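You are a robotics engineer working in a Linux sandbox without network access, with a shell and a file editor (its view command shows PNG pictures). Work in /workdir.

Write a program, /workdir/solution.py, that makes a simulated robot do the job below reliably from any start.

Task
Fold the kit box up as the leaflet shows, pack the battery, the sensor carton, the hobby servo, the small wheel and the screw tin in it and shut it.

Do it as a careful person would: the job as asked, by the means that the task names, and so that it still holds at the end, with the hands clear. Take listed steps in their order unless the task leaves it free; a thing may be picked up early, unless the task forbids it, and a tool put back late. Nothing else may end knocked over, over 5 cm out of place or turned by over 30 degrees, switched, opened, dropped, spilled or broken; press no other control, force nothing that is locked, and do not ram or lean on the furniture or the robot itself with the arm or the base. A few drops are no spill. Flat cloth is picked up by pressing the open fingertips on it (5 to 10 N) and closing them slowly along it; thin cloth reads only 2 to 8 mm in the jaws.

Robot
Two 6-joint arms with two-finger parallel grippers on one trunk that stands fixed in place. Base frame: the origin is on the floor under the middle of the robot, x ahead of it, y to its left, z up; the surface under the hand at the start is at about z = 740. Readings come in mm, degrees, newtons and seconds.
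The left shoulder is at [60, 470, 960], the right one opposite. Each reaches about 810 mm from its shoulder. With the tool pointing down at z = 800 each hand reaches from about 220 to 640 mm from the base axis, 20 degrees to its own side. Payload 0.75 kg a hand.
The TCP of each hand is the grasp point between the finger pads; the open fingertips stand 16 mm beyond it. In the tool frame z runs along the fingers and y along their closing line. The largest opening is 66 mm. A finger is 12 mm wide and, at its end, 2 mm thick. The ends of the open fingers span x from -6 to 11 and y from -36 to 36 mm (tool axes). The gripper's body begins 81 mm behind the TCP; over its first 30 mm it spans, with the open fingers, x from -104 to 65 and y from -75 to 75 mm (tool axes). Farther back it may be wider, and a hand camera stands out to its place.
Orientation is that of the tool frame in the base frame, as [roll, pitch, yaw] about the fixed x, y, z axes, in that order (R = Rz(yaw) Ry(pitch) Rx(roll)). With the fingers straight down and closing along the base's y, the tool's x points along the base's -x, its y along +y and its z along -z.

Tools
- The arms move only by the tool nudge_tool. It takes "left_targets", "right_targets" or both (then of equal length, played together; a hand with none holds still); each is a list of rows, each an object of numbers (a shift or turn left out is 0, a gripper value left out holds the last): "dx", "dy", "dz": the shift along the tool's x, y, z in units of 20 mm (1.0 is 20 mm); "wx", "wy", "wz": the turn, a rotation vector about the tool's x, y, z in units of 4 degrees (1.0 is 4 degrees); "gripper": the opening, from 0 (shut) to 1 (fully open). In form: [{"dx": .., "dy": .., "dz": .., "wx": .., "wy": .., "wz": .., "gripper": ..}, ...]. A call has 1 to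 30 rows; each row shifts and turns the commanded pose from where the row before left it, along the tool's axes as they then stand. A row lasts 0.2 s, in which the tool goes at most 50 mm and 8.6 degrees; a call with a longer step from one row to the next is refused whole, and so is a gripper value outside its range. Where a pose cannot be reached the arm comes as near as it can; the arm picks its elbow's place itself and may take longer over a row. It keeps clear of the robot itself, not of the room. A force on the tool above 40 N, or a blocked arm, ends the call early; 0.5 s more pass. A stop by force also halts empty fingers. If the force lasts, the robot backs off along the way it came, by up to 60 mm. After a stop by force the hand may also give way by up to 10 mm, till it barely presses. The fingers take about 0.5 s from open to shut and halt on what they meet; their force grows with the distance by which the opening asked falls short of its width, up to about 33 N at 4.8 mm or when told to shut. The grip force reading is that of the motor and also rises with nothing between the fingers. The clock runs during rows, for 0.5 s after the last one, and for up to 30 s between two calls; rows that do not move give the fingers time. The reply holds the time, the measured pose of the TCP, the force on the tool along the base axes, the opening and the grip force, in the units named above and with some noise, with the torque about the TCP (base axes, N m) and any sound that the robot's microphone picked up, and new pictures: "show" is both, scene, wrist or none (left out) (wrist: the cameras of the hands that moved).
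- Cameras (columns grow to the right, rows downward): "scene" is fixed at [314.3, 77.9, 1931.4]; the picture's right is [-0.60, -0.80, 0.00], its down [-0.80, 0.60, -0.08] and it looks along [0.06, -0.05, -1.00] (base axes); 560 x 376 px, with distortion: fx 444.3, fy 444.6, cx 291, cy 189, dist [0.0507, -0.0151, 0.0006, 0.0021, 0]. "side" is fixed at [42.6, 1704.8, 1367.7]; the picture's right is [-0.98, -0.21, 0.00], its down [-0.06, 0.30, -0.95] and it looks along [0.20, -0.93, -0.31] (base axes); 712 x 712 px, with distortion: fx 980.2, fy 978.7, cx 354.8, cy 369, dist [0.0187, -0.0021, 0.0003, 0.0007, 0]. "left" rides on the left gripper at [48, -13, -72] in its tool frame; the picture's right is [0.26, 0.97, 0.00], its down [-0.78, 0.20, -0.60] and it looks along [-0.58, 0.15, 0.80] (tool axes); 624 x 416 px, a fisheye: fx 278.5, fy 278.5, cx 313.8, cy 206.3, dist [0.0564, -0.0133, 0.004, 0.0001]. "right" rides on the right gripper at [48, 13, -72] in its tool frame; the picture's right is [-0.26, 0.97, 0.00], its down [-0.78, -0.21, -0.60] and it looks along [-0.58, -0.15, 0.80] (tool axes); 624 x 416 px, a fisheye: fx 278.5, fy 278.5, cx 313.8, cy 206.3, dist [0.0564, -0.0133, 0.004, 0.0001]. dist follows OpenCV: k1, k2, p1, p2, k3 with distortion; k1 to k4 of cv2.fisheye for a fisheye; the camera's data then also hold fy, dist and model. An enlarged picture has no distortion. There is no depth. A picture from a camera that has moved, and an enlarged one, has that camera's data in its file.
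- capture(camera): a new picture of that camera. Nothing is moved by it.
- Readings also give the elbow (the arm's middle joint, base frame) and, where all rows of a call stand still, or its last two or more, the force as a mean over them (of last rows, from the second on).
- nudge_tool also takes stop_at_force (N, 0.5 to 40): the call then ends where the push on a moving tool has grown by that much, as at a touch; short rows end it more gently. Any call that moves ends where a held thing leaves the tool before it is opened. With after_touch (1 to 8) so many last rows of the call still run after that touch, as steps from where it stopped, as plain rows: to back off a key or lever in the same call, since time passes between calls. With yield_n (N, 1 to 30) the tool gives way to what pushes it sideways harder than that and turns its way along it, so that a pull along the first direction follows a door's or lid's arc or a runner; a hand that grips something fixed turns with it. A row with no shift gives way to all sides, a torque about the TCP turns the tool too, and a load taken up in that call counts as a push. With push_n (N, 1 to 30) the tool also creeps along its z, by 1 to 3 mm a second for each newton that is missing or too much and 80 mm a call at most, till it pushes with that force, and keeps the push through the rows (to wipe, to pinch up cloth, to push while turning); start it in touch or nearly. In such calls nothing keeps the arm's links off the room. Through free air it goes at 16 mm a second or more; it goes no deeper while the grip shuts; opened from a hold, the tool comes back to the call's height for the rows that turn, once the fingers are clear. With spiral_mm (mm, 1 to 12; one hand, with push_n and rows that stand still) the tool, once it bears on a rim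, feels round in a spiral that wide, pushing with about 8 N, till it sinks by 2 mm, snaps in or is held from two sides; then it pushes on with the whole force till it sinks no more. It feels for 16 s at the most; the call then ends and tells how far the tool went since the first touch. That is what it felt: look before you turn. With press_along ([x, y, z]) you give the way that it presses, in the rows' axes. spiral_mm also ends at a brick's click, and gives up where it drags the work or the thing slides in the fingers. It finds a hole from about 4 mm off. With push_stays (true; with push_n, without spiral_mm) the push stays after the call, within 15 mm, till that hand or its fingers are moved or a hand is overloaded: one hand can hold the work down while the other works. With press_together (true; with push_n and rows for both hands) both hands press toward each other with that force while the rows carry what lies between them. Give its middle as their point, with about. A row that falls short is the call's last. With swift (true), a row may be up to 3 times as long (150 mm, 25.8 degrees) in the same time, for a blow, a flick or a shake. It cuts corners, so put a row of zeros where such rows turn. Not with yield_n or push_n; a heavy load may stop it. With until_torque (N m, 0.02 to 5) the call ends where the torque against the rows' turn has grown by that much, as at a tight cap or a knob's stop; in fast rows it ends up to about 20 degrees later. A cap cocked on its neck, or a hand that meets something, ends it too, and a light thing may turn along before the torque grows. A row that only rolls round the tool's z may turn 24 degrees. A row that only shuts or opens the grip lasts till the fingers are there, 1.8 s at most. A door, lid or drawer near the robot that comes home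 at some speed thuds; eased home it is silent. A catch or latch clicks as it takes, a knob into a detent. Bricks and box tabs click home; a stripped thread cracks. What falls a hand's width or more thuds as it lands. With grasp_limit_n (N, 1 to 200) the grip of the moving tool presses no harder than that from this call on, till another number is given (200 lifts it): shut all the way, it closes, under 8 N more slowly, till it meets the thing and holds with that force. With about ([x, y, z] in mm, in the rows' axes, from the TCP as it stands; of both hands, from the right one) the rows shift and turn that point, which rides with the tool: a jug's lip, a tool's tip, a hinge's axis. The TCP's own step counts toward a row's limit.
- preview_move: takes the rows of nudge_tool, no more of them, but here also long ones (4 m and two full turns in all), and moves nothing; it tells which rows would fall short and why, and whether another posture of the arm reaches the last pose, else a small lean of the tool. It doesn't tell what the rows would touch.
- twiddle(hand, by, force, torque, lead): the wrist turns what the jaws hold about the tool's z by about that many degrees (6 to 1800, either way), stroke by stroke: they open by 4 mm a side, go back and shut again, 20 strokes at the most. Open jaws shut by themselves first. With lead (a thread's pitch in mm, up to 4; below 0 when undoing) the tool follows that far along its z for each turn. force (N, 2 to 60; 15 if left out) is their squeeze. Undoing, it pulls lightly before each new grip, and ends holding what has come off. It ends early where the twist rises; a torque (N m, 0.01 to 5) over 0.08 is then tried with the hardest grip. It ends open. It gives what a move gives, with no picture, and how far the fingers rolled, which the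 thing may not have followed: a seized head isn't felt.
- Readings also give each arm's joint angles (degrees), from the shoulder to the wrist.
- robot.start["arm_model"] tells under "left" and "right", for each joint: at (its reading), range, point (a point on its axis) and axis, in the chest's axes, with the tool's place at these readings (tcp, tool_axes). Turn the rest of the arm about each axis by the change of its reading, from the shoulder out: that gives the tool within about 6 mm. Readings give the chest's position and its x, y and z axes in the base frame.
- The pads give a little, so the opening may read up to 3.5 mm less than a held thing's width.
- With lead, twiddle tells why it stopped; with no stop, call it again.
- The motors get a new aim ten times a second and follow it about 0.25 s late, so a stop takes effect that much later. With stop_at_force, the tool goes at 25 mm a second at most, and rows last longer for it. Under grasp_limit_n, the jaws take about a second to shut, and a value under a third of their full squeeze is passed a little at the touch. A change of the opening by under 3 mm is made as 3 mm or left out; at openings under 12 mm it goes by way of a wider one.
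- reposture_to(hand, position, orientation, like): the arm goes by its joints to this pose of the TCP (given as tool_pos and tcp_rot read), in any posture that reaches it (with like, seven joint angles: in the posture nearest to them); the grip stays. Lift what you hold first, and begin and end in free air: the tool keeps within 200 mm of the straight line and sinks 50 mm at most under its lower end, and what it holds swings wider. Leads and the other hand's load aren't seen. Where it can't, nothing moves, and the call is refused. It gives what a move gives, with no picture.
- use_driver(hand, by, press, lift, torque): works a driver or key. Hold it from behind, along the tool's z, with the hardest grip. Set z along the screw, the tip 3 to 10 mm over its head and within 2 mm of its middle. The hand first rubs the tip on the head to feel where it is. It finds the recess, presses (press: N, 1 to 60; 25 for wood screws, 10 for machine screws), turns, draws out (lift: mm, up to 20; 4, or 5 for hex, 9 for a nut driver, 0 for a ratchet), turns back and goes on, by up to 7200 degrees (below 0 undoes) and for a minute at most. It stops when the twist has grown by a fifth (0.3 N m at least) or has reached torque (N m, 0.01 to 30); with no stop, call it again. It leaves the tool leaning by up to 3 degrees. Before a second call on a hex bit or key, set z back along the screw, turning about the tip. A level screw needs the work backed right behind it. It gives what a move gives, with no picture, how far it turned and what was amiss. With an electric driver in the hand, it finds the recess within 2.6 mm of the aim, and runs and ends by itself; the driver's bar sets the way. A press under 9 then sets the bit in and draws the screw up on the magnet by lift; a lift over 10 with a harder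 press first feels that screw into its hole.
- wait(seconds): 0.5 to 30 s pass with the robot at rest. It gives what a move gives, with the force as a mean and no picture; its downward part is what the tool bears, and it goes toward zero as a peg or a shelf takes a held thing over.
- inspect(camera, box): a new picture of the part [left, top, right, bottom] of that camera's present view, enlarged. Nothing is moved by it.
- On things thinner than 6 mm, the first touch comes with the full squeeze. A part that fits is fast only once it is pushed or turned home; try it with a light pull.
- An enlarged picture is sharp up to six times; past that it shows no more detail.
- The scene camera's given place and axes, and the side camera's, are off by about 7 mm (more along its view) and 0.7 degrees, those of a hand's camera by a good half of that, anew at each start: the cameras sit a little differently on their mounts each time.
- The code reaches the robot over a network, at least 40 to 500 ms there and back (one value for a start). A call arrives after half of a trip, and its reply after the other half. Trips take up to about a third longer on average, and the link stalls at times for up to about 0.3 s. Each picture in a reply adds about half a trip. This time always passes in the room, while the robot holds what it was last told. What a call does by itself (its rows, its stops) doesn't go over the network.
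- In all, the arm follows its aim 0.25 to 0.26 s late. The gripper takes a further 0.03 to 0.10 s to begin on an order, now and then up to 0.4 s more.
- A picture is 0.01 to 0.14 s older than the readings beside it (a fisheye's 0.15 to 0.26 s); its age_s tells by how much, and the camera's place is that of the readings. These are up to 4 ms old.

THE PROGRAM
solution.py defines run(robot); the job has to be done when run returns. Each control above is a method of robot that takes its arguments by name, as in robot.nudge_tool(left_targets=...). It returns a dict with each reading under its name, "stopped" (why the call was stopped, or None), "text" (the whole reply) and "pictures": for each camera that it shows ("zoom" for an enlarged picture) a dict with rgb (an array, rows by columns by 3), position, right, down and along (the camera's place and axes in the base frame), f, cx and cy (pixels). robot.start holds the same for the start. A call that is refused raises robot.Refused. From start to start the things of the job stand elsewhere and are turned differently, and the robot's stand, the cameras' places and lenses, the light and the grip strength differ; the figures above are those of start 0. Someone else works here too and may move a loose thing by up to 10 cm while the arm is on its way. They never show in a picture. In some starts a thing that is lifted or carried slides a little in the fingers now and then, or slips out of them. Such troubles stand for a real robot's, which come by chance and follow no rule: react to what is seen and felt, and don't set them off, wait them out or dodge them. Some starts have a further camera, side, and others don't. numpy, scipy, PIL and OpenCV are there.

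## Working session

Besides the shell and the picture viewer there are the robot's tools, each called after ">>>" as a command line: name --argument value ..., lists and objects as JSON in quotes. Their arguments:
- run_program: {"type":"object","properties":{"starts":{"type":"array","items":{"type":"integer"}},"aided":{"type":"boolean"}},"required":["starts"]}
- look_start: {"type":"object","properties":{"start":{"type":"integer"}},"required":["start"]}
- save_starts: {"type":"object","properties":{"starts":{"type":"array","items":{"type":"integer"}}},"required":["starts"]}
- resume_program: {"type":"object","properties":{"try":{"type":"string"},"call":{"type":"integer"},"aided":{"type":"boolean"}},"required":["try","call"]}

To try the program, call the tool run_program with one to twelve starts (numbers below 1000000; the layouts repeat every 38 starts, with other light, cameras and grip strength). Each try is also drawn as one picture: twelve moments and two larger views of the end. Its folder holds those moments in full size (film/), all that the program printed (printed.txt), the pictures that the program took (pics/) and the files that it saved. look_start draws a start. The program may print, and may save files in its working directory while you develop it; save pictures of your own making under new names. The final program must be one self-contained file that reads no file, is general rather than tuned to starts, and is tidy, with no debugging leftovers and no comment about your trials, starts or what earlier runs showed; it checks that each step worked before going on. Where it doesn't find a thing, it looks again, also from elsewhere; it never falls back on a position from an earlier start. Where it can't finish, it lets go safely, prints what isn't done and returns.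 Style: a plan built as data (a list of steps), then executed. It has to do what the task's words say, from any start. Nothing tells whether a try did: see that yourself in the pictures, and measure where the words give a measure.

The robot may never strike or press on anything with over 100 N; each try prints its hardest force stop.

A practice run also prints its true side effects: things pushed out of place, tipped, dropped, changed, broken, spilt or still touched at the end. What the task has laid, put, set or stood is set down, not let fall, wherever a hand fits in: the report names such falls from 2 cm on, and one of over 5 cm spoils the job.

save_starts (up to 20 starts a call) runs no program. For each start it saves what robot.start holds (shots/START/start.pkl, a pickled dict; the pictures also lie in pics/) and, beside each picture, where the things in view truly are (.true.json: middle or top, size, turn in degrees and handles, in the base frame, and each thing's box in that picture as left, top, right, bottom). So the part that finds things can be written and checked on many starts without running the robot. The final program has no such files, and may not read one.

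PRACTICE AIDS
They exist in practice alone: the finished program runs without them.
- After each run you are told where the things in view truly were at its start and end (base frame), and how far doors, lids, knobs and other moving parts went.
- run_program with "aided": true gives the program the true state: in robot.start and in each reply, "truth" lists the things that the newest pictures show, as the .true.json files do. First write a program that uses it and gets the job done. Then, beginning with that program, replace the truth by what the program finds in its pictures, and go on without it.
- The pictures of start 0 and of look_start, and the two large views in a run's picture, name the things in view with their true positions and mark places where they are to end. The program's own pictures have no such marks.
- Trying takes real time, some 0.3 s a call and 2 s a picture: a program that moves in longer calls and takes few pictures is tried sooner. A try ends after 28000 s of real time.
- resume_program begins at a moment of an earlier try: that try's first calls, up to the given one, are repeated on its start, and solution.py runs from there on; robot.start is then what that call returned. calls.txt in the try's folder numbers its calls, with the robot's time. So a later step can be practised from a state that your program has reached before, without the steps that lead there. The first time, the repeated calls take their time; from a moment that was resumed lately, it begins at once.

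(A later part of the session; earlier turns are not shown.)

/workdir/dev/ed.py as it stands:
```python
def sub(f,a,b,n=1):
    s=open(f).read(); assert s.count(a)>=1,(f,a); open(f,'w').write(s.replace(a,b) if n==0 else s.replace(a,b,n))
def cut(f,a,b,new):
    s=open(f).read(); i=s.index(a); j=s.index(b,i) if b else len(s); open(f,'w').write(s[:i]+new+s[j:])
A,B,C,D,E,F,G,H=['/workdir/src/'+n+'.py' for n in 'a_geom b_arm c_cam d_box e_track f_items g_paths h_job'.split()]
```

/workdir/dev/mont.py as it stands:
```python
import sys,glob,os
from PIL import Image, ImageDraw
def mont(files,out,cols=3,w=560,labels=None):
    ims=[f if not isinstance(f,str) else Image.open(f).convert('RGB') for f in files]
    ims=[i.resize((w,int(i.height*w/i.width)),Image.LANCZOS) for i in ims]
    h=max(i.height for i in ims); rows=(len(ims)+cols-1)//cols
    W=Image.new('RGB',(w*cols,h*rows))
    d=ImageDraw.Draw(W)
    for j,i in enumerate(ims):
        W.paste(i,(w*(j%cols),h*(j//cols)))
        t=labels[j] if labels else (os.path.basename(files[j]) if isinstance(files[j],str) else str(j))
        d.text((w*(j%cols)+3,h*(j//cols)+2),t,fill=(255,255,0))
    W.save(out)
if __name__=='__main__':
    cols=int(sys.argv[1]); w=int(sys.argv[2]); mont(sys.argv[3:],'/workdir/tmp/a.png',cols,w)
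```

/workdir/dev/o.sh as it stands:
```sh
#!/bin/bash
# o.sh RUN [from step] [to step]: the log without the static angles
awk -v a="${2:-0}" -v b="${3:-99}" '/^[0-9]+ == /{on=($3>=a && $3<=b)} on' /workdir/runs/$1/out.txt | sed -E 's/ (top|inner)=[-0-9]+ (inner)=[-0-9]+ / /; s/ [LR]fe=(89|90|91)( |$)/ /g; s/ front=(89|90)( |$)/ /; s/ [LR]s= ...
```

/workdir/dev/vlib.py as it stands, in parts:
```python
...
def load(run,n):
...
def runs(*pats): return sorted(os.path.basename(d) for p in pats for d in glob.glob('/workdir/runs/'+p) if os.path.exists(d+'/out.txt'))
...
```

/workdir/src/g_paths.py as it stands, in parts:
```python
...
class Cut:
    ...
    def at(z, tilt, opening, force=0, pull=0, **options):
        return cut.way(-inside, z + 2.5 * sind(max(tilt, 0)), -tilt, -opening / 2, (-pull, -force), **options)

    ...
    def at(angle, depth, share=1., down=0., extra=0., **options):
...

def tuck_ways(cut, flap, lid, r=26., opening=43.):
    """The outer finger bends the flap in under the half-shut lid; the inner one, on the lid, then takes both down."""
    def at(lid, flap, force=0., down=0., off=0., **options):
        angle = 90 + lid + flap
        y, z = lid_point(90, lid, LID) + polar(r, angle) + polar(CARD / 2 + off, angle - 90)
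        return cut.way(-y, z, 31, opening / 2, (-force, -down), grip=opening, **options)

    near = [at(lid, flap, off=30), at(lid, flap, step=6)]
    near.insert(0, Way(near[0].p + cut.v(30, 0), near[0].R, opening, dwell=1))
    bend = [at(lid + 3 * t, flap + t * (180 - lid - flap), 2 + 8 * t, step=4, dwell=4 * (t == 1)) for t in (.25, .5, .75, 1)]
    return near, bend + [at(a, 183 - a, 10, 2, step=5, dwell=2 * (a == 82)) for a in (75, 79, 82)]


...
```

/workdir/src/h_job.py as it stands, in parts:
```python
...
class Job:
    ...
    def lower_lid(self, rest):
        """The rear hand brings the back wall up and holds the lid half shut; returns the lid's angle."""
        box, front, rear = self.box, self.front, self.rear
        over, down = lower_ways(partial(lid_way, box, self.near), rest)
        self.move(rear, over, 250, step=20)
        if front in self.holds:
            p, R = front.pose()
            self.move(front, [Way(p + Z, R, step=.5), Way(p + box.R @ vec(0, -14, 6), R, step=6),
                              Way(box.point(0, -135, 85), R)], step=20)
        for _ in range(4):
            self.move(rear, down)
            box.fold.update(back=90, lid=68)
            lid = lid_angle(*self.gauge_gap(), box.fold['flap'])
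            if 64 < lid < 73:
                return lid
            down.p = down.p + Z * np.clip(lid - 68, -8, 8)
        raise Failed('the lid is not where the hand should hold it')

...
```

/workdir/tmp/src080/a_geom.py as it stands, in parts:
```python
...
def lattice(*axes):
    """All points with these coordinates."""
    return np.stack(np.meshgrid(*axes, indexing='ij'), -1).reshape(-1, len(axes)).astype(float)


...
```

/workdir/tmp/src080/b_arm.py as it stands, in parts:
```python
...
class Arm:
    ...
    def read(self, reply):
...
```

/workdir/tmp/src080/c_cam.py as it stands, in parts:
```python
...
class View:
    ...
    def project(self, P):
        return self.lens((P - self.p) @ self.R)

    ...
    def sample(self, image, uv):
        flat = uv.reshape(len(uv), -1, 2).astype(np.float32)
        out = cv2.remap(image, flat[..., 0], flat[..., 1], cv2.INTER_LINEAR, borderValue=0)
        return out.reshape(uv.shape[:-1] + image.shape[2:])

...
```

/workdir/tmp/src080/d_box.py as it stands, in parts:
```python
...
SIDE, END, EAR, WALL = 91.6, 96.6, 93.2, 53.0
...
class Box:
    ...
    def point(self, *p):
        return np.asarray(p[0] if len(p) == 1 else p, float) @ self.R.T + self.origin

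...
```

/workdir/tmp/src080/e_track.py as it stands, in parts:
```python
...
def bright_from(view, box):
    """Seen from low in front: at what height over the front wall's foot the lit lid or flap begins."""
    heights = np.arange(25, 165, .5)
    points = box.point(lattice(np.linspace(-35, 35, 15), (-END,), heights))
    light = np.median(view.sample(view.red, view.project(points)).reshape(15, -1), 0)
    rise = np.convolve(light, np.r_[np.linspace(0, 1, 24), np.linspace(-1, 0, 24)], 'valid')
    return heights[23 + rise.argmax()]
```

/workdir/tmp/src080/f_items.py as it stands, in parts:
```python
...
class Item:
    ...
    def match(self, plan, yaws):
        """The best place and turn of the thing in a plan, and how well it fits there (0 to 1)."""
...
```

```bash
cd /workdir; dev/o.sh 082_start17 20 21 | tail -28; python3 dev/mont.py 3 640 runs/082_start17/p*_[abcdef].jpg
```

```text
237 miss [2.6 -0.8 1.8] l [3 -90 60] F[1 -2 25] w0 | r [2 380 192] F[1 0 -1] w66
238 miss [1.6 -0.6 2.8] l [3 -90 60] F[0 -1 28] w0 | r [2 332 26] F[0 0 1] w2
242,243 look r [402. 5.6 180. ] err [3. -1.4 -0. ] share 0.78/2 s234 back=10(8) lid=-5(?) | back=8 flap=66 Rbe=90 Rw=95 Lbe=88
246 miss [0.2 -0.1 5.3] l [3 -94 60] F[-1 0 27] w0 | r [0 -38 156] F[2 3 0] w0
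249,250 look r [401.9 3.7 179.9] err [2.9 -3.3 -0.1] share 0.64/18 s227 back=47(44) lid=25(27) | back=44 lid=27 flap=65 Rbe=90 Rw=95 Lbe=88
253 miss [3.2 -2. 2.5] l [3 -96 60] F[-2 -2 26] w0 | r [3 77 71] F[3 4 1] w66
255 miss [2.4 -1.9 3.4] l [1 -134 85] F[-2 1 -1] w0 | r [2 70 65] F[2 3 4] w66
256 look l [402.3 10.6 180.1] err [2.3 1.6 0.1] share 0.62/9 | 
257 GAP 112 lid=62(62)
258 miss [2.5 -3. 4.7] l [0 -189 50] F[0 0 1] w66 | r [3 76 60] F[-1 0 4] w63
259 look l [402.4 11.2 180.3] err [2.4 2.2 0.3] share 0.63/9 | 
260 GAP 87 lid=69(69)
262 peek a back=90 lid=70 flap=65 Rbe=90 Rw=94 Lbe=90 Lw=100
263 miss [3.3 7.4 4.4] l [3 -52 100] F[2 -9 2] w43 | r [8 78 55] F[1 5 3] w64
264 peek b back=86 lid=80 flap=104 Rbe=89 Rw=94 Lbe=90 Lw=99
265 miss [5.9 9.9 3.2] l [6 -56 68] F[-2 -4 2] w43 | r [8 79 54] F[-1 3 2] w63
266 peek c back=87 lid=89 flap=95 Rbe=90 Rw=94 Lbe=90 Lw=99
267 d l [7 -66 64] F[2 0 3] w56 | r [14 74 55] F[1 0 1] w63
268 peek d back=87 lid=88 flap=90 Rbe=90 Rw=94 Lbe=90 Lw=99
269 miss [3.5 1.4 -1.7] l [3 -74 62] F[3 -3 2] w56 | r [14 74 55] F[1 2 1] w63
270 peek e back=87 lid=89 flap=90 Rbe=90 Rw=94 Lbe=90 Lw=99
271 miss [1.9 1. -2.2] l [2 -75 56] F[3 -3 1] w56 | r [14 74 55] F[1 1 0] w63
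274 peek f back=88 lid=94 flap=86 Rbe=90 Rw=94 Lw=99
275 look l [399.9 19.2 180. ] err [1.9 1.2 -0. ] share 0.83/1 | 
276 GAP 54 lid=78(94)
277,278 look r [401.3 17.4 179.8] err [3.3 -0.6 -0.2] share 0.68/2 s187 back=101(88) lid=78(94) | back=88 lid=94 flap=86 Rw=94 Lw=99
279 peek trouble back=88 lid=94 flap=86 Rw=94 Lw=99
280 DONE t=976
```

View /workdir/tmp/a.png

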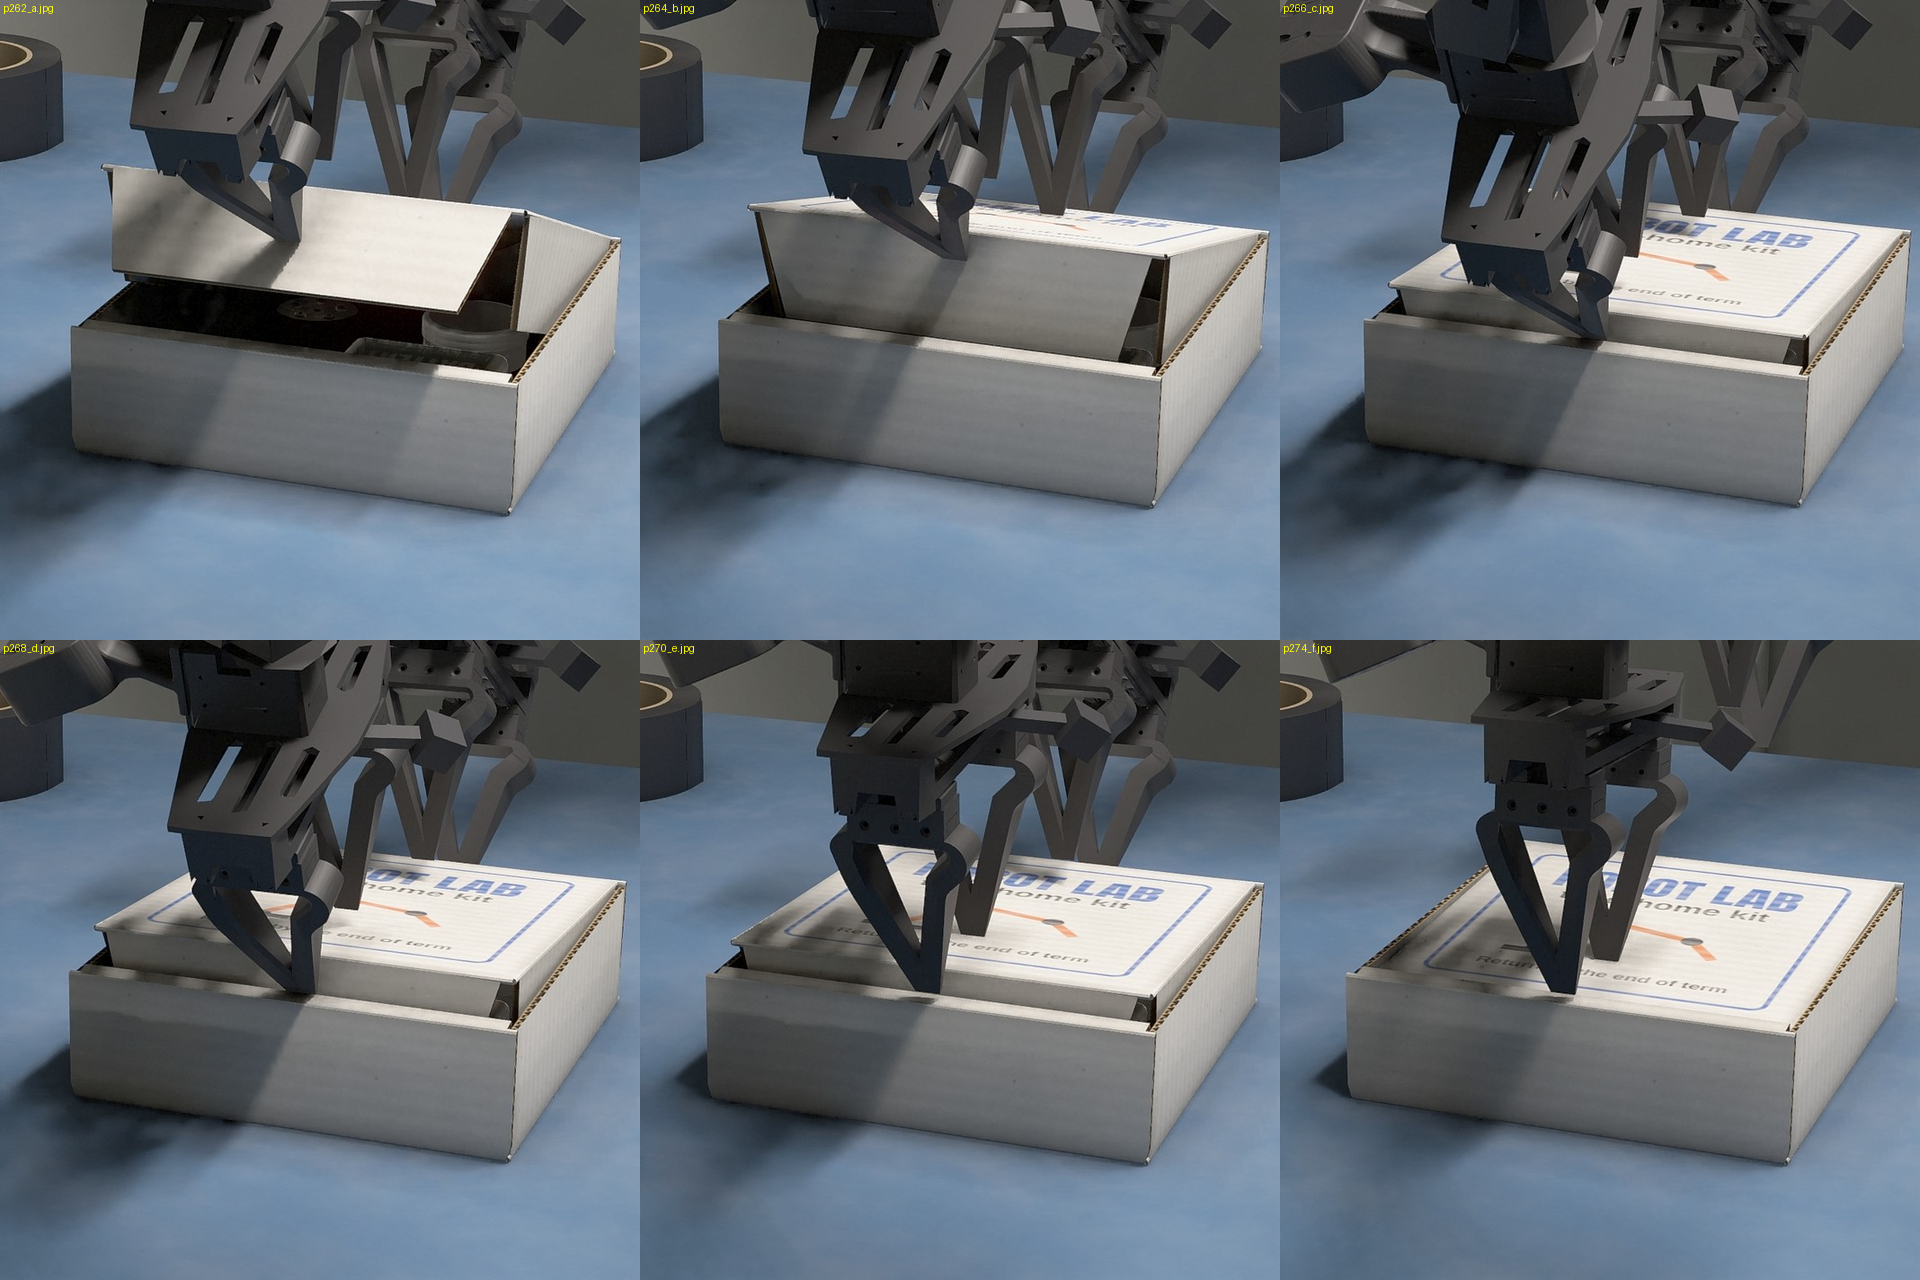

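```bash
cd /workdir; python3 - <<'EOF'
exec(open('/workdir/dev/ed.py').read())
sub(G,'lid, r=26., opening=43.):','lid, r=30., opening=43.):')
sub(G,'''    bend = [at(lid + 3 * t, flap + t * (180 - lid - flap), 2 + 8 * t, step=4, dwell=4 * (t == 1)) for t in (.25, .5, .75, 1)]
    return near, bend + [at(a, 183 - a, 10, 2, step=5, dwell=2 * (a == 82)) for a in (75, 79, 82)]
''','''    bend = [at(lid, flap + t * (106 - flap), 2 + 8 * t, step=4, dwell=4 * (t == 1)) for t in (.25, .5, .75, 1)]
    return near, bend + [at(a, min(106, 183 - a), 10, 2, step=5, dwell=2 * (a == 81)) for a in (73, 77, 81)]
''')
sub(H,'''            box.fold.update(back=90, lid=68)
''','''            box.fold.update(back=90, lid=66)
''')
sub(H,'if 64 < lid < 73:','if 61 < lid < 71:')
sub(H,'np.clip(lid - 68, -8, 8)','np.clip(lid - 66, -8, 8)')
EOF
cat dev/vlib.py; cat dev/off.py
```

```text
# offline helpers: saved views with the truth
import sys, pickle, glob, json, os, time, re, numpy as np, cv2
sys.path.insert(0,'/workdir/dev')
for f in sorted(glob.glob(os.environ.get('SRC','/workdir/src')+'/[a-f]_*.py')): exec(open(f).read())
np.set_printoptions(precision=1, suppress=True, linewidth=200)
from PIL import Image
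from mont import mont
NAMES = {'front': 'front wall', 'top': 'wall top', 'inner': 'inner wall', 'back': 'back wall', 'lid': 'lid', 'flap': 'lid flap'}
for _s, _w in ((1, 'right'), (-1, 'left')):
    NAMES.update({('side', _s): _w + ' side', ('front ear', _s): _w + ' front ear', ('back ear', _s): _w + ' back ear', ('wing', _s): _w + ' lid wing'})
def name(c):
    if c[0] in 'RL': return ({'s':'side','fe':'front ear','be':'back ear','w':'wing'}[c[1:]], 1 if c[0]=='R' else -1)
    return c
class A: mount=np.zeros(6)
EDGE={3:275,8:275,16:275,19:275,22:275,26:275,29:285,35:275,27:340}
import functools
@functools.cache
def jobdict(run): return pickle.load(open(max(glob.glob(f'/workdir/runs/{run}/ck_*.pkl'),key=os.path.getmtime),'rb'))[3]
def load(run,n):
    b, views, _, T, fresh = pickle.load(open(f'/workdir/runs/{run}/v{n:03d}.pkl','rb'))
    box=Box(0,0,0); box.__dict__.update(b[1]); d,rgb=views[0]; d=d[1]; rgb=cv2.imdecode(rgb,1)
    pic=dict(position=d['p'],right=d['R'][:,0],down=d['R'][:,1],along=d['R'][:,2],f=d['f'][0],fy=d['f'][1],cx=d['c'][0],cy=d['c'][1],model=d['model'],dist=d['k'],rgb=rgb)
    v=View(pic); v.rgb=rgb.astype(np.float32); v.red=v.rgb[...,0].copy(); v.arm=A; v.seat=d['seat']; v.width=d['width']
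    J=jobdict(run); v.note_ground(J['edge'],J['stand'])
    v.place=lambda v=v,p=v.p,R=v.R: v.__dict__.update(p=p,R=R)
    true={c:T['kit box '+n]['now'] for c,n in NAMES.items() if 'kit box '+n in fresh}
    return box,v,T,true
def looks(run):
    for l in open(f'/workdir/runs/{run}/out.txt'):
        m=re.match(r'([\d,]+)  look . \[(.*?)\].*share \S+ (s-?\d+)?(.*?)\|',l)
        if m: yield [int(n) for n in m[1].split(',')],np.array(m[2].split(),float),bool(m[3]),[name(c) for c in re.findall(r'(\w+)=-?\d+\(',m[4])]
def runs(*pats): return sorted(os.path.basename(d) for p in pats for d in glob.glob('/workdir/runs/'+p) if os.path.exists(d+'/out.txt'))
def overlay(view,box,k=1.5):
    im=cv2.resize((255*(view.rgb/255)**.7).astype('u1'),None,fx=k,fy=k); rims=visible_rims(view,box)
    if rims:
        good,e=colour_edges(view,*rims[2:5],2.5)
        for p,q,g in zip(rims[2],e,good): cv2.circle(im,tuple(int(c) for c in np.round((p*k+(k-1)/2)*4)),7,(0,255,0) if g and np.linalg.norm(p-q)<2 else (255,0,0),-1,cv2.LINE_AA,2)
    return Image.fromarray(im)
import sys, pickle, glob, json, os, time, numpy as np, cv2
sys.path.insert(0, '/workdir/dev'); import util
for f in sorted(glob.glob('/workdir/src/[a-f]_*.py')): exec(open(f).read())
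np.set_printoptions(precision=1, suppress=True, linewidth=200)
def hand_shots():
    for f in sorted(glob.glob('/workdir/runs/054_*/k*.pkl')):
        pic, v, T = pickle.load(open(f, 'rb'))
        if v is None: continue
        view = View(pic); view.p, view.R = v[1]['p'], v[1]['R']
        yield f, view, os.path.basename(f)[5:-4].replace('_', ' '), T
NAMES = {'front': 'front wall', 'top': 'wall top', 'inner': 'inner wall', 'back': 'back wall', 'lid': 'lid', 'flap': 'lid flap'}
for s, w in ((1, 'right'), (-1, 'left')):
    NAMES.update({('side', s): w + ' side', ('front ear', s): w + ' front ear', ('back ear', s): w + ' back ear', ('wing', s): w + ' lid wing'})
def saved(f):
    b, views, creases, T, fresh = pickle.load(open(f, 'rb'))
    box = Box(0, 0, 0); box.__dict__.update(b[1]); out = []
    for d, rgb in views:
        if rgb.ndim < 3: rgb = cv2.imdecode(rgb, 1)
        d = d[1]; pic = dict(position=d['p'], right=d['R'][:, 0], down=d['R'][:, 1], along=d['R'][:, 2], f=d['f'][0], fy=d['f'][1], cx=d['c'][0], cy=d['c'][1], model=d['model'], dist=d['k'], rgb=rgb)
        v = View(pic); v.rgb = rgb.astype(np.float32); v.red = v.rgb[..., 0].copy(); out.append(v)
    true = {k: T['kit box ' + n]['now'] for k, n in NAMES.items() if 'kit box ' + n in fresh}
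    return box, out, creases, true, T
def overlay(view, box):
    from PIL import Image
    im = cv2.resize((255 * (view.rgb / 255) ** .7).astype('u1'), None, fx=2, fy=2, interpolation=cv2.INTER_LINEAR)
    rims = visible_rims(view, box)
    if rims:
        good, e = colour_edges(view, *rims[2:5], 2.5)
        for a, b, g in zip(rims[2], e, good): cv2.circle(im, tuple(int(c) for c in np.round((a * 2 + .5) * 4)), 7, (0, 255, 0) if g and np.linalg.norm(a - b) < 1.5 else (255, 0, 0), -1, cv2.LINE_AA, 2)
    return Image.fromarray(im)
def short(name): return name if isinstance(name, str) else ('R' if name[1] > 0 else 'L') + name[0].replace(' ', '_')
```

```bash
cd /workdir; cat > tmp/gaps.py <<'EOF'
exec(open('/workdir/dev/vlib.py').read())
for run in runs('074_*','076_*','080_*','082_*'):
    L=open(f'/workdir/runs/{run}/out.txt').read().split('\n'); o=[]
    for l in L:
        m=re.match(r'(\d+)\s+GAP (\d+) lid=(\S+)',l)
        if m:
            box,v,T,true=load(run,int(m[1]))
            heights = np.arange(25, 165, .5)
            points = box.point(lattice(np.linspace(-35, 35, 15), (-END,), heights))
            light = np.median(v.sample(v.red, v.project(points)).reshape(15, -1), 0)
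            rise = np.convolve(light, np.r_[np.linspace(0, 1, 24), np.linspace(-1, 0, 24)], 'valid'); i=23+rise.argmax()
            o.append('%s %s wall %.0f below %.0f above %.0f min(58..70) %.0f'%(m[2],m[3],light[10:40].mean(),light[i-20:i-4].mean(),light[i+4:i+20].mean(),light[66:90].min()))
    print(run[:3],run[9:],' | '.join(o))
EOF
OMP_NUM_THREADS=1 python3 tmp/gaps.py
```

```text
074 1 
074 2 
074 25 
074 27 
074 29 
074 32 
076 10 88 69(68) wall 64 below 13 above 203 min(58..70) 1 | 54 78(94) wall 72 below 78 above 211 min(58..70) 201
076 12 93 68(67) wall 41 below 6 above 177 min(58..70) 0 | 54 78(94) wall 62 below 68 above 214 min(58..70) 201
076 14 106 64(64) wall 74 below 34 above 239 min(58..70) 3 | 92 68(68) wall 56 below 14 above 201 min(58..70) 1 | 54 78(94) wall 82 below 90 above 244 min(58..70) 238
076 4 86 69(69) wall 61 below 12 above 204 min(58..70) 1 | 55 78(94) wall 77 below 84 above 227 min(58..70) 220
076 40 90 69(68) wall 50 below 10 above 193 min(58..70) 1 | 55 78(94) wall 76 below 84 above 242 min(58..70) 223
076 43 100 65(65) wall 85 below 30 above 254 min(58..70) 2 | 54 78(94) wall 103 below 113 above 254 min(58..70) 254
076 45 77 71(71) wall 55 below 2 above 171 min(58..70) 0 | 54 77(94) wall 73 below 79 above 188 min(58..70) 173
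076 47 85 69(69) wall 55 below 5 above 187 min(58..70) 0 | 55 77(94) wall 73 below 80 above 210 min(58..70) 193
076 49 
076 51 92 68(68) wall 52 below 12 above 169 min(58..70) 1 | 54 78(94) wall 65 below 71 above 186 min(58..70) 172
076 6 
076 8 
080 11 93 68(67) wall 84 below 23 above 244 min(58..70) 1 | 54 78(94) wall 111 below 119 above 253 min(58..70) 252
080 17 112 62(62) wall 99 below 45 above 249 min(58..70) 3 | 87 69(69) wall 88 below 13 above 249 min(58..70) 0 | 52 79(63) wall 93 below 100 above 112 min(58..70) 6 | 63 76(89) wall 45 below 35 above 238 min(58..70) 44
080 19 96 66(66) wall 63 below 18 above 210 min(58..70) 0 | 54 78(94) wall 78 below 86 above 225 min(58..70) 211
080 21 103 65(65) wall 63 below 26 above 219 min(58..70) 2 | 54 78(94) wall 86 below 96 above 249 min(58..70) 239
080 22 84 70(69) wall 67 below 8 above 224 min(58..70) 1 | 54 78(94) wall 92 below 100 above 250 min(58..70) 238
080 23 98 66(66) wall 48 below 12 above 170 min(58..70) 0 | 54 78(94) wall 70 below 77 above 215 min(58..70) 193
080 24 92 68(67) wall 64 below 15 above 203 min(58..70) 1 | 54 78(94) wall 79 below 85 above 219 min(58..70) 211
080 26 98 66(66) wall 85 below 24 above 202 min(58..70) 4 | 54 78(94) wall 98 below 109 above 202 min(58..70) 200
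080 28 88 69(68) wall 60 below 7 above 207 min(58..70) 0 | 54 78(94) wall 87 below 96 above 245 min(58..70) 234
080 30 96 67(67) wall 77 below 18 above 227 min(58..70) 1 | 55 78(94) wall 78 below 85 above 211 min(58..70) 199
080 31 93 67(67) wall 58 below 15 above 195 min(58..70) 1 | 54 78(94) wall 67 below 74 above 213 min(58..70) 203
080 33 94 67(67) wall 47 below 12 above 161 min(58..70) 0 | 56 77(94) wall 63 below 70 above 189 min(58..70) 177
082 17 112 62(62) wall 105 below 47 above 254 min(58..70) 4 | 87 69(69) wall 99 below 23 above 254 min(58..70) 5 | 54 78(94) wall 104 below 113 above 245 min(58..70) 236
```

```bash
cd /workdir; python3 - <<'EOF'
exec(open('/workdir/dev/ed.py').read())
sub(E,'''    return heights[23 + rise.argmax()]
''','''    i = 23 + rise.argmax()
    return heights[i] if light[i + 4:i + 20].sum() > 1.45 * light[i - 20:i - 4].sum() else np.inf
''')
EOF
dev/o.sh 080_start23 15 15; dev/o.sh 080_start30 15 15; dev/o.sh 080_start26 17 17;  dev/o.sh 080_start11 1 1; dev/o.sh 080_start11 14 18; dev/o.sh 080_start28 17 17
```

```text
212 == 15 pack the battery t=740
214 look l [395.5 23.1 179.1] err [-1.5 0.1 0.1] share 0.75/1 | 
215 look r [397.7 23.3 179.4] err [0.7 0.3 0.4] share 0.89/1 | 
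216 item battery [492. 401. 43.5] 0.84 true [496.0, 399.0, 749.0] 43.0
217 item battery [493. 401. 44.5] 0.84 true [496.0, 399.0, 749.0] 43.0
219 miss [1.6 2.3 3.9] l [-90 -376 8] F[3 -1 1] w0 | r [6 300 149] F[-1 -1 0] w66
219 TROUBLE the battery is not properly in the fingers ['pack', 'grasp']
219 at l [-90 -376 8] F[3 -1 1] w0 | r [6 300 149] F[-1 -1 0] w66
220 peek trouble flap=66 Rbe=93 Rw=102 Lbe=89 Lw=101
224 found again [397.7 23.3 179.4]
225 look r [397.4 23.9 179.5] err [0.4 0.9 0.5] share 0.92/1 | 
226 item battery [526. 459. 48.] 0.84 true [532.0, 461.0, 749.0] 48.0
227 item battery [524. 466. 51.] 0.84 true [532.0, 461.0, 749.0] 48.0
228 miss [2.2 -0.5 1.1] l [-125 -441 22] F[6 0 18] w0 | r [-1 299 151] F[2 0 0] w66
230 item battery [441. 459. 46.5] 0.84 true [445.0, 458.0, 749.0] 46.0
230 RAKE battery [526. 459. 48.] [441. 459. 46.5]
231 item battery [442. 460. 46.5] 0.84 true [445.0, 458.0, 749.0] 46.0
233 miss [0.7 -0.1 0.8] l [-40 -437 5] F[1 0 4] w36 | r [-2 299 151] F[1 0 0] w66
235 look r [397.5 23.4 179.4] err [0.5 0.4 0.4] share 0.77/1 | 
236 miss [2.6 -1.1 0.1] l [33 3 6] F[1 -2 8] w36 | r [-2 299 150] F[1 -1 0] w66
174 == 15 pack the battery t=651
176,177 look l [407.2 21.6 178.3] err [-8.8 -0.4 -0.7] share 0.58/18 | 
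178 look r [409.6 20.1 178.4] err [-6.4 -1.9 -0.6] share 0.88/1 | 
179 item battery [384. 581. 64.] 0.83 true [387.0, 580.0, 749.0] -115.0
180 item battery [383. 581. 64.] 0.83 true [387.0, 580.0, 749.0] -115.0
182 miss [1.1 1.8 0.1] l [43 -558 5] F[2 1 0] w0 | r [2 301 148] F[-2 -1 -1] w66
182 TROUBLE the battery is not properly in the fingers ['pack', 'grasp']
182 at l [43 -558 5] F[2 1 0] w0 | r [2 301 148] F[-2 -1 -1] w66
183 peek trouble flap=66 Rbe=89 Rw=96 Lbe=90 Lw=97
187 found again [409.6 20.1 178.4]
188 look r [409.6 20.8 178.5] err [-6.4 -1.2 -0.5] share 0.89/1 | 
189 item battery [441. 600. 59.] 0.83 true [447.0, 600.0, 749.0] -120.0
190 item battery [442. 600. 60.5] 0.83 true [447.0, 600.0, 749.0] -120.0
192 miss [-0.1 0.4 0.8] l [-18 -579 5] F[0 0 2] w36 | r [0 300 150] F[1 0 0] w66
194 look r [409.2 21. 178.5] err [-6.8 -1. -0.5] share 0.79/1 | 
195 miss [1.7 -1.2 1. ] l [32 3 7] F[1 -3 9] w36 | r [-1 300 150] F[1 1 1] w66
211 == 17 pack the hobby servo t=739
212 look r [402. 9.4 179.4] err [-3. 1.4 0.4] share 0.86/1 | 
213 item hobby servo [555. 438. 174.5] 0.79 true [558.0, 435.0, 750.0] 84.0
214 item hobby servo [556. 438. 174.5] 0.79 true [558.0, 435.0, 750.0] 84.0
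216 miss [1.1 1.7 -1.6] l [-159 -427 3] F[3 0 1] w0 | r [-2 300 149] F[0 0 0] w66
216 TROUBLE the hobby servo is not properly in the fingers ['pack', 'grasp']
216 at l [-159 -427 3] F[3 0 1] w0 | r [-2 300 149] F[0 0 0] w66
217 peek trouble flap=65 Rbe=90 Rw=94 Lbe=90 Lw=101
221 found again [402. 9.4 179.4]
222 look r [402.5 9.6 179.4] err [-2.5 1.6 0.4] share 0.80/1 | 
223 item hobby servo [637. 444. 172.5] 0.79 true [648.0, 441.0, 750.0] 80.0
224 item hobby servo [645. 443. 169.5] 0.79 true [648.0, 441.0, 750.0] 80.0
224 TROUBLE the left arm cannot reach [655. 441. 759.] ['pack', 'grasp', 'rake', 'rake', 'move', 'move', 'move', 'stations']
224 at l [-219 -434 66] F[5 0 1] w66 | r [0 301 150] F[1 1 0] w66
225 peek trouble flap=65 Rbe=90 Rw=94 Lbe=90 Lw=101
229 found again [402.5 9.6 179.4]
230 look r [400.7 10.1 179.8] err [-4.3 2.1 0.8] share 0.84/1 | 
231 item hobby servo [639. 445. 169.5] 0.79 true [648.0, 441.0, 750.0] 80.0
232 item hobby servo [640. 444. 174.5] 0.79 true [648.0, 441.0, 750.0] 80.0
233 miss [2.3 -0.7 0.3] l [-250 -436 20] F[1 1 13] w0 | r [-1 301 150] F[1 0 1] w66
235 item hobby servo [480. 439. 169.5] 0.79 true [483.0, 436.0, 750.0] 80.0
235 RAKE hobby servo [639. 445. 169.5] [480. 439. 169.5]
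236 item hobby servo [480. 439. 169.5] 0.79 true [483.0, 436.0, 750.0] 80.0
238 miss [-0.8 -1.3 1.1] l [-88 -429 6] F[0 -1 5] w39 | r [-2 301 150] F[1 0 0] w66
240 look r [402.3 9.3 179.5] err [-2.7 1.3 0.5] share 0.75/1 | 
241 miss [2.2 -1.5 1.7] l [39 -39 8] F[3 -5 11] w39 | r [-2 300 150] F[1 1 0] w66
12 == 1 make room around the blank t=34
13 item small wheel [269. -244. 0.] 0.79 true [270.0, -242.0, 750.0] 129.0
14 item small wheel [269. -243. 0.] 0.79 true [261.0, -257.0, 750.0] 129.0
16 miss [0.5 0.7 -1.4] l [95 -205 249] F[-1 0 0] w66 | r [102 419 3] F[-1 0 1] w0
16 TROUBLE the small wheel is not properly in the fingers ['clear', 'grasp']
16 at l [95 -205 249] F[-1 0 0] w66 | r [102 419 3] F[-1 0 1] w0
17 peek trouble 
21 found again [386. 171.6 177.8]
27 item small wheel [238. -294. 0.] 0.74 true [238.0, -293.0, 750.0] 130.0
28 item small wheel [236. -294. 0.] 0.74 true [238.0, -293.0, 750.0] 130.0
29 item screw tin [438. -261. 0.] 0.90 true [439.0, -257.0, 750.0] 158.0
30 item screw tin [437. -261. 0.] 0.90 true [439.0, -257.0, 750.0] 158.0
32 miss [-0.8 1. -0.3] l [91 -204 251] F[1 0 0] w66 | r [-68 431 4] F[-1 0 4] w46
34 miss [0.9 -0.2 0.7] l [91 -204 251] F[0 0 0] w66 | r [-74 549 4] F[2 0 9] w46
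191 == 14 slide the box between the hands t=638
192 look r [406.8 139.9 178.4] err [2.8 -5.1 -0.6] share 0.69/1 | 
193 miss [2.1 -4.5 0.6] l [2 -35 5] F[4 -5 19] w0 | r [0 255 149] F[2 2 0] w66
194 miss [-0.5 4.2 0.5] l [2 -35 5] F[3 -4 19] w0 | r [0 286 4] F[2 3 17] w0
195 TROUBLE stopped in row 5 (left hand): the force on the tool passed its limit at 40 N (the readings are from after the stop); the commanded pose is now the measured one ['slide', 'move', 'play']
195 at l [-10 -150 5] F[-1 3 3] w0 | r [-1 169 6] F[1 2 1] w0
196 peek trouble flap=65 Rw=95 Lw=102
202 found again [405.1 124. 177.9]
203 look r [405.3 127.9 178.3] err [1.3 -3.1 0.3] share 0.79/1 | 
205 miss [1.1 -3. 0.6] l [1 -33 5] F[3 -3 17] w0 | r [2 252 151] F[2 1 0] w66
206 miss [2.2 1.7 0.6] l [1 -33 5] F[2 -3 16] w0 | r [2 283 4] F[3 2 18] w0
208 look r [406.2 21.8 179.2] err [0.2 -4.2 0.2] share 0.83/9 | 
208 == 15 pack the battery t=694
210 look l [404.1 20.4 178.4] err [-1.9 -5.6 -0.6] share 0.78/1 | 
211 look r [405.1 20.6 179.1] err [-0.9 -5.4 0.1] share 0.85/1 | 
212 item battery [514. 479. 173.] 0.85 true [512.0, 483.0, 749.0] 173.0
213 item battery [518. 480. 173.] 0.85 true [512.0, 483.0, 749.0] 173.0
214 miss [1.7 -0.5 2.2] l [-108 -460 22] F[4 1 18] w0 | r [6 301 150] F[-2 0 -1] w66
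216 item battery [432. 429. 171.5] 0.85 true [429.0, 434.0, 749.0] 172.0
216 RAKE battery [514. 479. 173.] [432. 429. 171.5]
217 item battery [431. 430. 171.5] 0.85 true [429.0, 434.0, 749.0] 172.0
219 miss [-1.4 0.6 -0. ] l [-21 -409 4] F[1 0 2] w36 | r [6 301 151] F[-1 -1 0] w66
221 look r [405.4 21.2 179.1] err [-0.6 -4.8 0.1] share 0.79/1 | 
222 miss [1.5 -2. -3.2] l [31 3 3] F[0 -1 2] w36 | r [7 302 151] F[0 0 0] w66
223 == 16 pack the sensor carton t=740
224 look r [405.7 20.9 179.2] err [-0.3 -5.1 0.2] share 0.82/1 | 
225 item sensor carton [366. 503. 81.5] 0.82 true [362.0, 506.0, 750.0] 83.0
226 item sensor carton [365. 506. 83.] 0.82 true [362.0, 506.0, 750.0] 83.0
228 miss [0.5 -0.3 -1. ] l [48 -485 4] F[-1 0 0] w42 | r [0 300 151] F[1 1 0] w66
231 look r [405.7 21.1 179.1] err [-0.3 -4.9 0.1] share 0.74/1 | 
232 miss [1.9 -2.1 -4.1] l [-34 -44 2] F[0 -1 3] w42 | r [0 300 151] F[1 0 0] w66
233 == 17 pack the hobby servo t=767
234 look r [405.6 21.1 179.1] err [-0.4 -4.9 0.1] share 0.88/1 | 
235 item hobby servo [228. 493. 150.5] 0.70 true [224.0, 496.0, 750.0] 60.0
236 item hobby servo [229. 494. 149.] 0.70 true [224.0, 496.0, 750.0] 60.0
237 TROUBLE stopped in row 14 (left hand): the force on the tool passed its limit at 43 N (the readings are from after the stop); the commanded pose is now the measured one ['pack', 'grasp', 'rake', 'rake', 'move', 'move', 'move',
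237 at l [179 -464 23] F[0 1 4] w0 | r [1 301 149] F[-1 0 0] w66
238 peek trouble flap=65 Rbe=91 Rw=95 Lbe=90 Lw=102
242 found again [405.6 21.1 179.1]
243 look r [406.2 20.5 179.1] err [0.2 -5.5 0.1] share 0.88/1 | 
244 item hobby servo [229. 494. 149.] 0.70 true [224.0, 496.0, 750.0] 60.0
245 item hobby servo [229. 493. 150.5] 0.70 true [224.0, 496.0, 750.0] 60.0
246 miss [0.8 0.4 2.1] l [181 -464 22] F[1 0 32] w0 | r [0 299 150] F[1 0 0] w66
248 item hobby servo [321. 598. 150.5] 0.70 true [315.0, 599.0, 750.0] 60.0
248 RAKE hobby servo [229. 494. 149.] [321. 598. 150.5]
249 item hobby servo [322. 596. 149.] 0.70 true [315.0, 599.0, 750.0] 60.0
251 miss [-1.2 0.1 0.8] l [84 -569 5] F[1 0 1] w39 | r [-1 298 151] F[1 0 0] w66
253 look r [405.5 21.4 179.1] err [-0.5 -4.6 0.1] share 0.83/1 | 
254 miss [2.2 -4.3 -3.1] l [39 -42 3] F[2 -5 5] w39 | r [-2 299 151] F[1 0 0] w66
255 == 18 pack the small wheel t=830
256 look l [404.8 20.8 178.9] err [-1.2 -5.2 -0.1] share 0.80/1 | 
257 item small wheel [236. -295. 0.] 0.74 true [238.0, -293.0, 750.0] 130.0
258 item small wheel [237. -294. 0.] 0.74 true [238.0, -293.0, 750.0] 130.0
259 miss [-0.1 1. 1.8] l [3 -262 150] F[-2 1 -1] w66 | r [166 322 22] F[0 1 19] w0
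261 item small wheel [322. -395. 0.] 0.74 true [325.0, -393.0, 750.0] 129.0
261 RAKE small wheel [236. -295. 0.] [322. -395. 0.]
262 item small wheel [323. -395. 0.] 0.74 true [325.0, -393.0, 750.0] 129.0
264 miss [1.1 0.5 -0.3] l [4 -262 151] F[-1 1 0] w66 | r [75 418 4] F[1 1 0] w52
266 look l [406.9 20.3 178.8] err [0.9 -5.7 -0.2] share 0.81/1 | 
267 miss [1.6 0.5 -0.4] l [6 -263 152] F[-2 0 0] w66 | r [-31 49 6] F[2 3 7] w52
203 == 17 pack the hobby servo t=702
204 look r [409. 22.3 179.1] err [4. 1.3 0.1] share 0.84/1 | 
205 item hobby servo [483. 386. 3.] 0.77 true [479.0, 385.0, 750.0] -86.0
206 TROUBLE the hobby servo is no longer where it was ['pack', 'grasp', 'stays', 'stays']
206 at l [-69 -364 63] F[-1 0 1] w66 | r [-1 300 153] F[0 0 0] w66
207 peek trouble top=83 flap=67 Rbe=91 Rw=101 Lbe=87 Lw=96
211 found again [409. 22.3 179.1]
212 look r [408.9 22.2 179.1] err [3.9 1.2 0.1] share 0.83/1 | 
218 item hobby servo [407. 363. -3.] 0.77 true [401.0, 362.0, 750.0] -93.0
219 item hobby servo [406. 363. -3.] 0.77 true [401.0, 362.0, 750.0] -93.0
220 item hobby servo [407. 363. -3.] 0.77 true [401.0, 362.0, 750.0] -93.0
222 miss [0.8 -0.6 -1.4] l [18 -342 3] F[1 0 2] w39 | r [101 403 252] F[1 0 0] w66
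224 look r [409.3 19. 178.9] err [4.3 -2. -0.1] share 0.80/1 | 
225 miss [1.1 -0.4 -0. ] l [38 -58 6] F[0 0 10] w39 | r [100 400 252] F[1 1 0] w66
```

```bash
cd /workdir; dev/o.sh 080_start30 20 21; ls runs/080_start30/o25*
```

```text
234 == 20 shut the lid t=835
236 look l [410.3 21.2 178.4] err [-5.7 -0.8 -0.6] share 0.63/9 | 
238 miss [2.1 -0.6 1.9] l [2 -90 60] F[2 -3 30] w0 | r [103 199 281] F[-1 -2 0] w57
239,240 look r [409.1 19.6 178.4] err [-7.9 -2.4 -0.6] share 0.77/2 s218 back=2(?) lid=-2(?) | flap=66 Rbe=89 Lbe=90
241 miss [2.7 -2.1 -0.6] l [1 -91 60] F[1 -2 29] w0 | r [3 330 23] F[0 -2 1] w2
245,246 look r [410.5 18.9 178.8] err [-6.5 -3.1 -0.2] share 0.76/2 s242 back=11(?) lid=-5(?) | flap=66 Rbe=89 Lbe=90
249 miss [0.8 1.4 -0.2] l [2 -93 60] F[-2 0 21] w0 | r [1 -33 148] F[3 3 1] w0
252,253,254 look r [410.5 16.4 178.9] err [-6.5 -5.6 -0.1] share 0.61/36 s-81 back=48(?) lid=26(?) | flap=66 Rbe=90 Rw=96 Lbe=90
254 TROUBLE a panel cannot be made out ['shut', 'gauge_lid', 'look', 'look']
254 at l [2 -93 59] F[-1 -1 26] w0 | r [33 381 238] F[0 1 0] w66
255 peek trouble Rbe=90 Lbe=90
259 found again [410.5 18.9 178.8]
261,262 look l [409.6 21.1 179.1] err [-7.4 -0.9 0.1] share 0.62/18 | 
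264 miss [2.3 0. 1.6] l [2 -89 59] F[0 -1 30] w0 | r [99 200 279] F[0 0 0] w66
265,266,267 look r [410.2 16.6 178.9] err [-7.8 -5.4 -0.1] share 0.64/36 s202 back=48(?) lid=26(?) | flap=66 Rbe=90 Rw=96 Lbe=90
269 miss [3.4 -0.6 -1.7] l [3 -93 60] F[-2 -1 24] w0 | r [3 78 67] F[2 5 2] w66
271 miss [2.8 -0.6 -1.3] l [-1 -134 84] F[-3 2 -2] w0 | r [3 71 60] F[2 4 3] w66
272 look l [411.9 22.2 179.1] err [-6.1 -0.8 0.1] share 0.68/1 | 
273 GAP 96 lid=67(67)
275 miss [7.9 12.8 4.3] l [8 -73 63] F[-1 -7 2] w0 | r [1 78 59] F[1 5 3] w63
277 miss [0.8 -1.6 -3.1] l [1 -60 52] F[0 1 3] w0 | r [7 73 42] F[0 2 1] w63
280 look l [407. 18.3 180.7] err [-7. 0.3 -0.3] share 0.79/1 | 
281 GAP 55 lid=78(94)
282,283 look r [407.5 15.8 180.3] err [-6.5 -2.2 -0.7] share 0.64/18 s188 back=102(?) lid=78(94) | lid=94 flap=86 Rw=95 
284 peek trouble lid=94 flap=86 Rw=95 
285 DONE t=1086
runs/080_start30/o252.jpg
runs/080_start30/o253.jpg
runs/080_start30/o254.jpg
```

```bash
cd /workdir; cat dev/regress.py; python3 dev/mont.py 3 640 runs/080_start30/o25[234].jpg
```

```text
# usage: regress.py 'RUNS*' ...   (env SRC, OFF, ALL)
exec(open('/workdir/dev/vlib.py').read())
from multiprocessing import Pool
_track=track
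def track(*a):
    global CNT; CNT+=1; return _track(*a)
def short(name): return name if isinstance(name, str) else ('R' if name[1] > 0 else 'L') + ''.join(w[0] for w in name[0].split())
def folds_of(cs):
    c=cs[0]
    if c=='front': return [{'front': a, 'top': .2 * b + b * b / 800, 'inner': .8 * b - b * b / 800} for a in (0, *range(10, 92, 5)) for b in (*range(0, 40, 4), *range(40, 181, 10))]
    if c=='lid': return [{c:a} for a in np.arange(56, 93, 1.5)]
    if c=='back': return [{'back': a, 'lid': b} for a in range(0, 91, 5) for b in range(0, 91, 5) if b < 1.2 * a + 10]+[{'back': a * 2 / 3, 'lid': a / 3} for a in np.arange(1.5, 20, 1.5)]
    if 'ear' in c[0]: return [{c:a} for a in np.arange(-72,116,5.)]
    return [{c:a} for a in np.arange(0,125,4.)]
def one(job, keep=False):
    global CNT; CNT=0
    run,ns,at,scanned,cs=job; L=[load(run,n) for n in ns]; box,_,T,true=L[-1]; views=[l[1] for l in L]; true={k:v for l in L for k,v in l[3].items()}
    if os.environ.get('OFF'):
        rng=np.random.default_rng(ns[0]); a=rng.uniform(0,6.28); r=float(os.environ['OFF']); box.at=box.at+(r*np.cos(a),r*np.sin(a),rng.normal()*r/8)
    t0=time.time(); b,share,score=locate(box,views,cs,folds_of(cs) if scanned else None)
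    t=T['kit box']; err=np.r_[b.at[:2]-t['centre'][:2],wrap(b.at[2]-t['yaw'])]
    r=(run,ns,share,CNT//(1+scanned),score,scanned,[(short(c),b.fold[c],true.get(c,np.nan)) for c in cs],err,time.time()-t0)
    return (r,b,views) if keep else r
def show(r): print(r[0],r[1],'%.2f/%d s%.0f'%r[2:5],' '.join('%s=%.0f(%.0f)'%c for c in r[6]),r[7],'%.1fs'%r[8])
if __name__=='__main__':
    if ':' in sys.argv[1]:
        ims=[];labels=[]
        for a in sys.argv[1:]:
            run,n=a.split(':'); job,=[(run,*l) for l in looks(run) if int(n) in l[0]]; r,b,views=one(job,True); show(r)
            ims+=[overlay(v,b) for v in views]; labels+=[a]*len(views)
        mont(ims,'/workdir/tmp/a.png',3 if len(ims)>4 else 2,630 if len(ims)>4 else 800,labels); sys.exit()
    jobs=[(run,*l) for run in runs(*sys.argv[1:]) for l in looks(run) if os.path.exists(f'/workdir/runs/{run}/v{l[0][0]:03d}.pkl')]
    if os.environ.get('ONLY'): jobs=[j for j in jobs if j[4] and re.match(os.environ['ONLY'],short(j[4][0]))]
    t=time.time()
    with Pool(2) as p: R=p.map(one,jobs,4)
    e=np.array([c[1]-c[2] for r in R if r[5] for c in r[6][:1]]); e=np.abs(e[~np.isnan(e)])
    print(len(R),'looks %.0f s; mean share %.3f'%(time.time()-t,np.mean([r[2] for r in R])),'share<.65:',sum(r[2]<.65 for r in R),'angle err median %.1f, >4: %d, >7: %d of %d'%(np.median(e),(e>4).sum(),(e>7).sum(),len(e)))
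    if os.environ.get('OFF'):
        ok=np.array([np.abs(r[7][:2]).max()<9 and abs(r[7][2])<2.5 for r in R]); s=np.array([r[2] for r in R])
        print('right',np.histogram(s[ok],np.arange(.2,1.15,.1))[0],'wrong',np.histogram(s[~ok],np.arange(.2,1.15,.1))[0],sum(s<.2))
        R=[r for r,o,x in zip(R,ok,s) if not o and x>.65]
    for r in R:
        if os.environ.get('ALL') or any(abs(c[1]-c[2])>6 for c in r[6]) or r[2]<.56 or r[5] and r[4]<8 or np.abs(r[7][:2]).max()>10: show(r)
```

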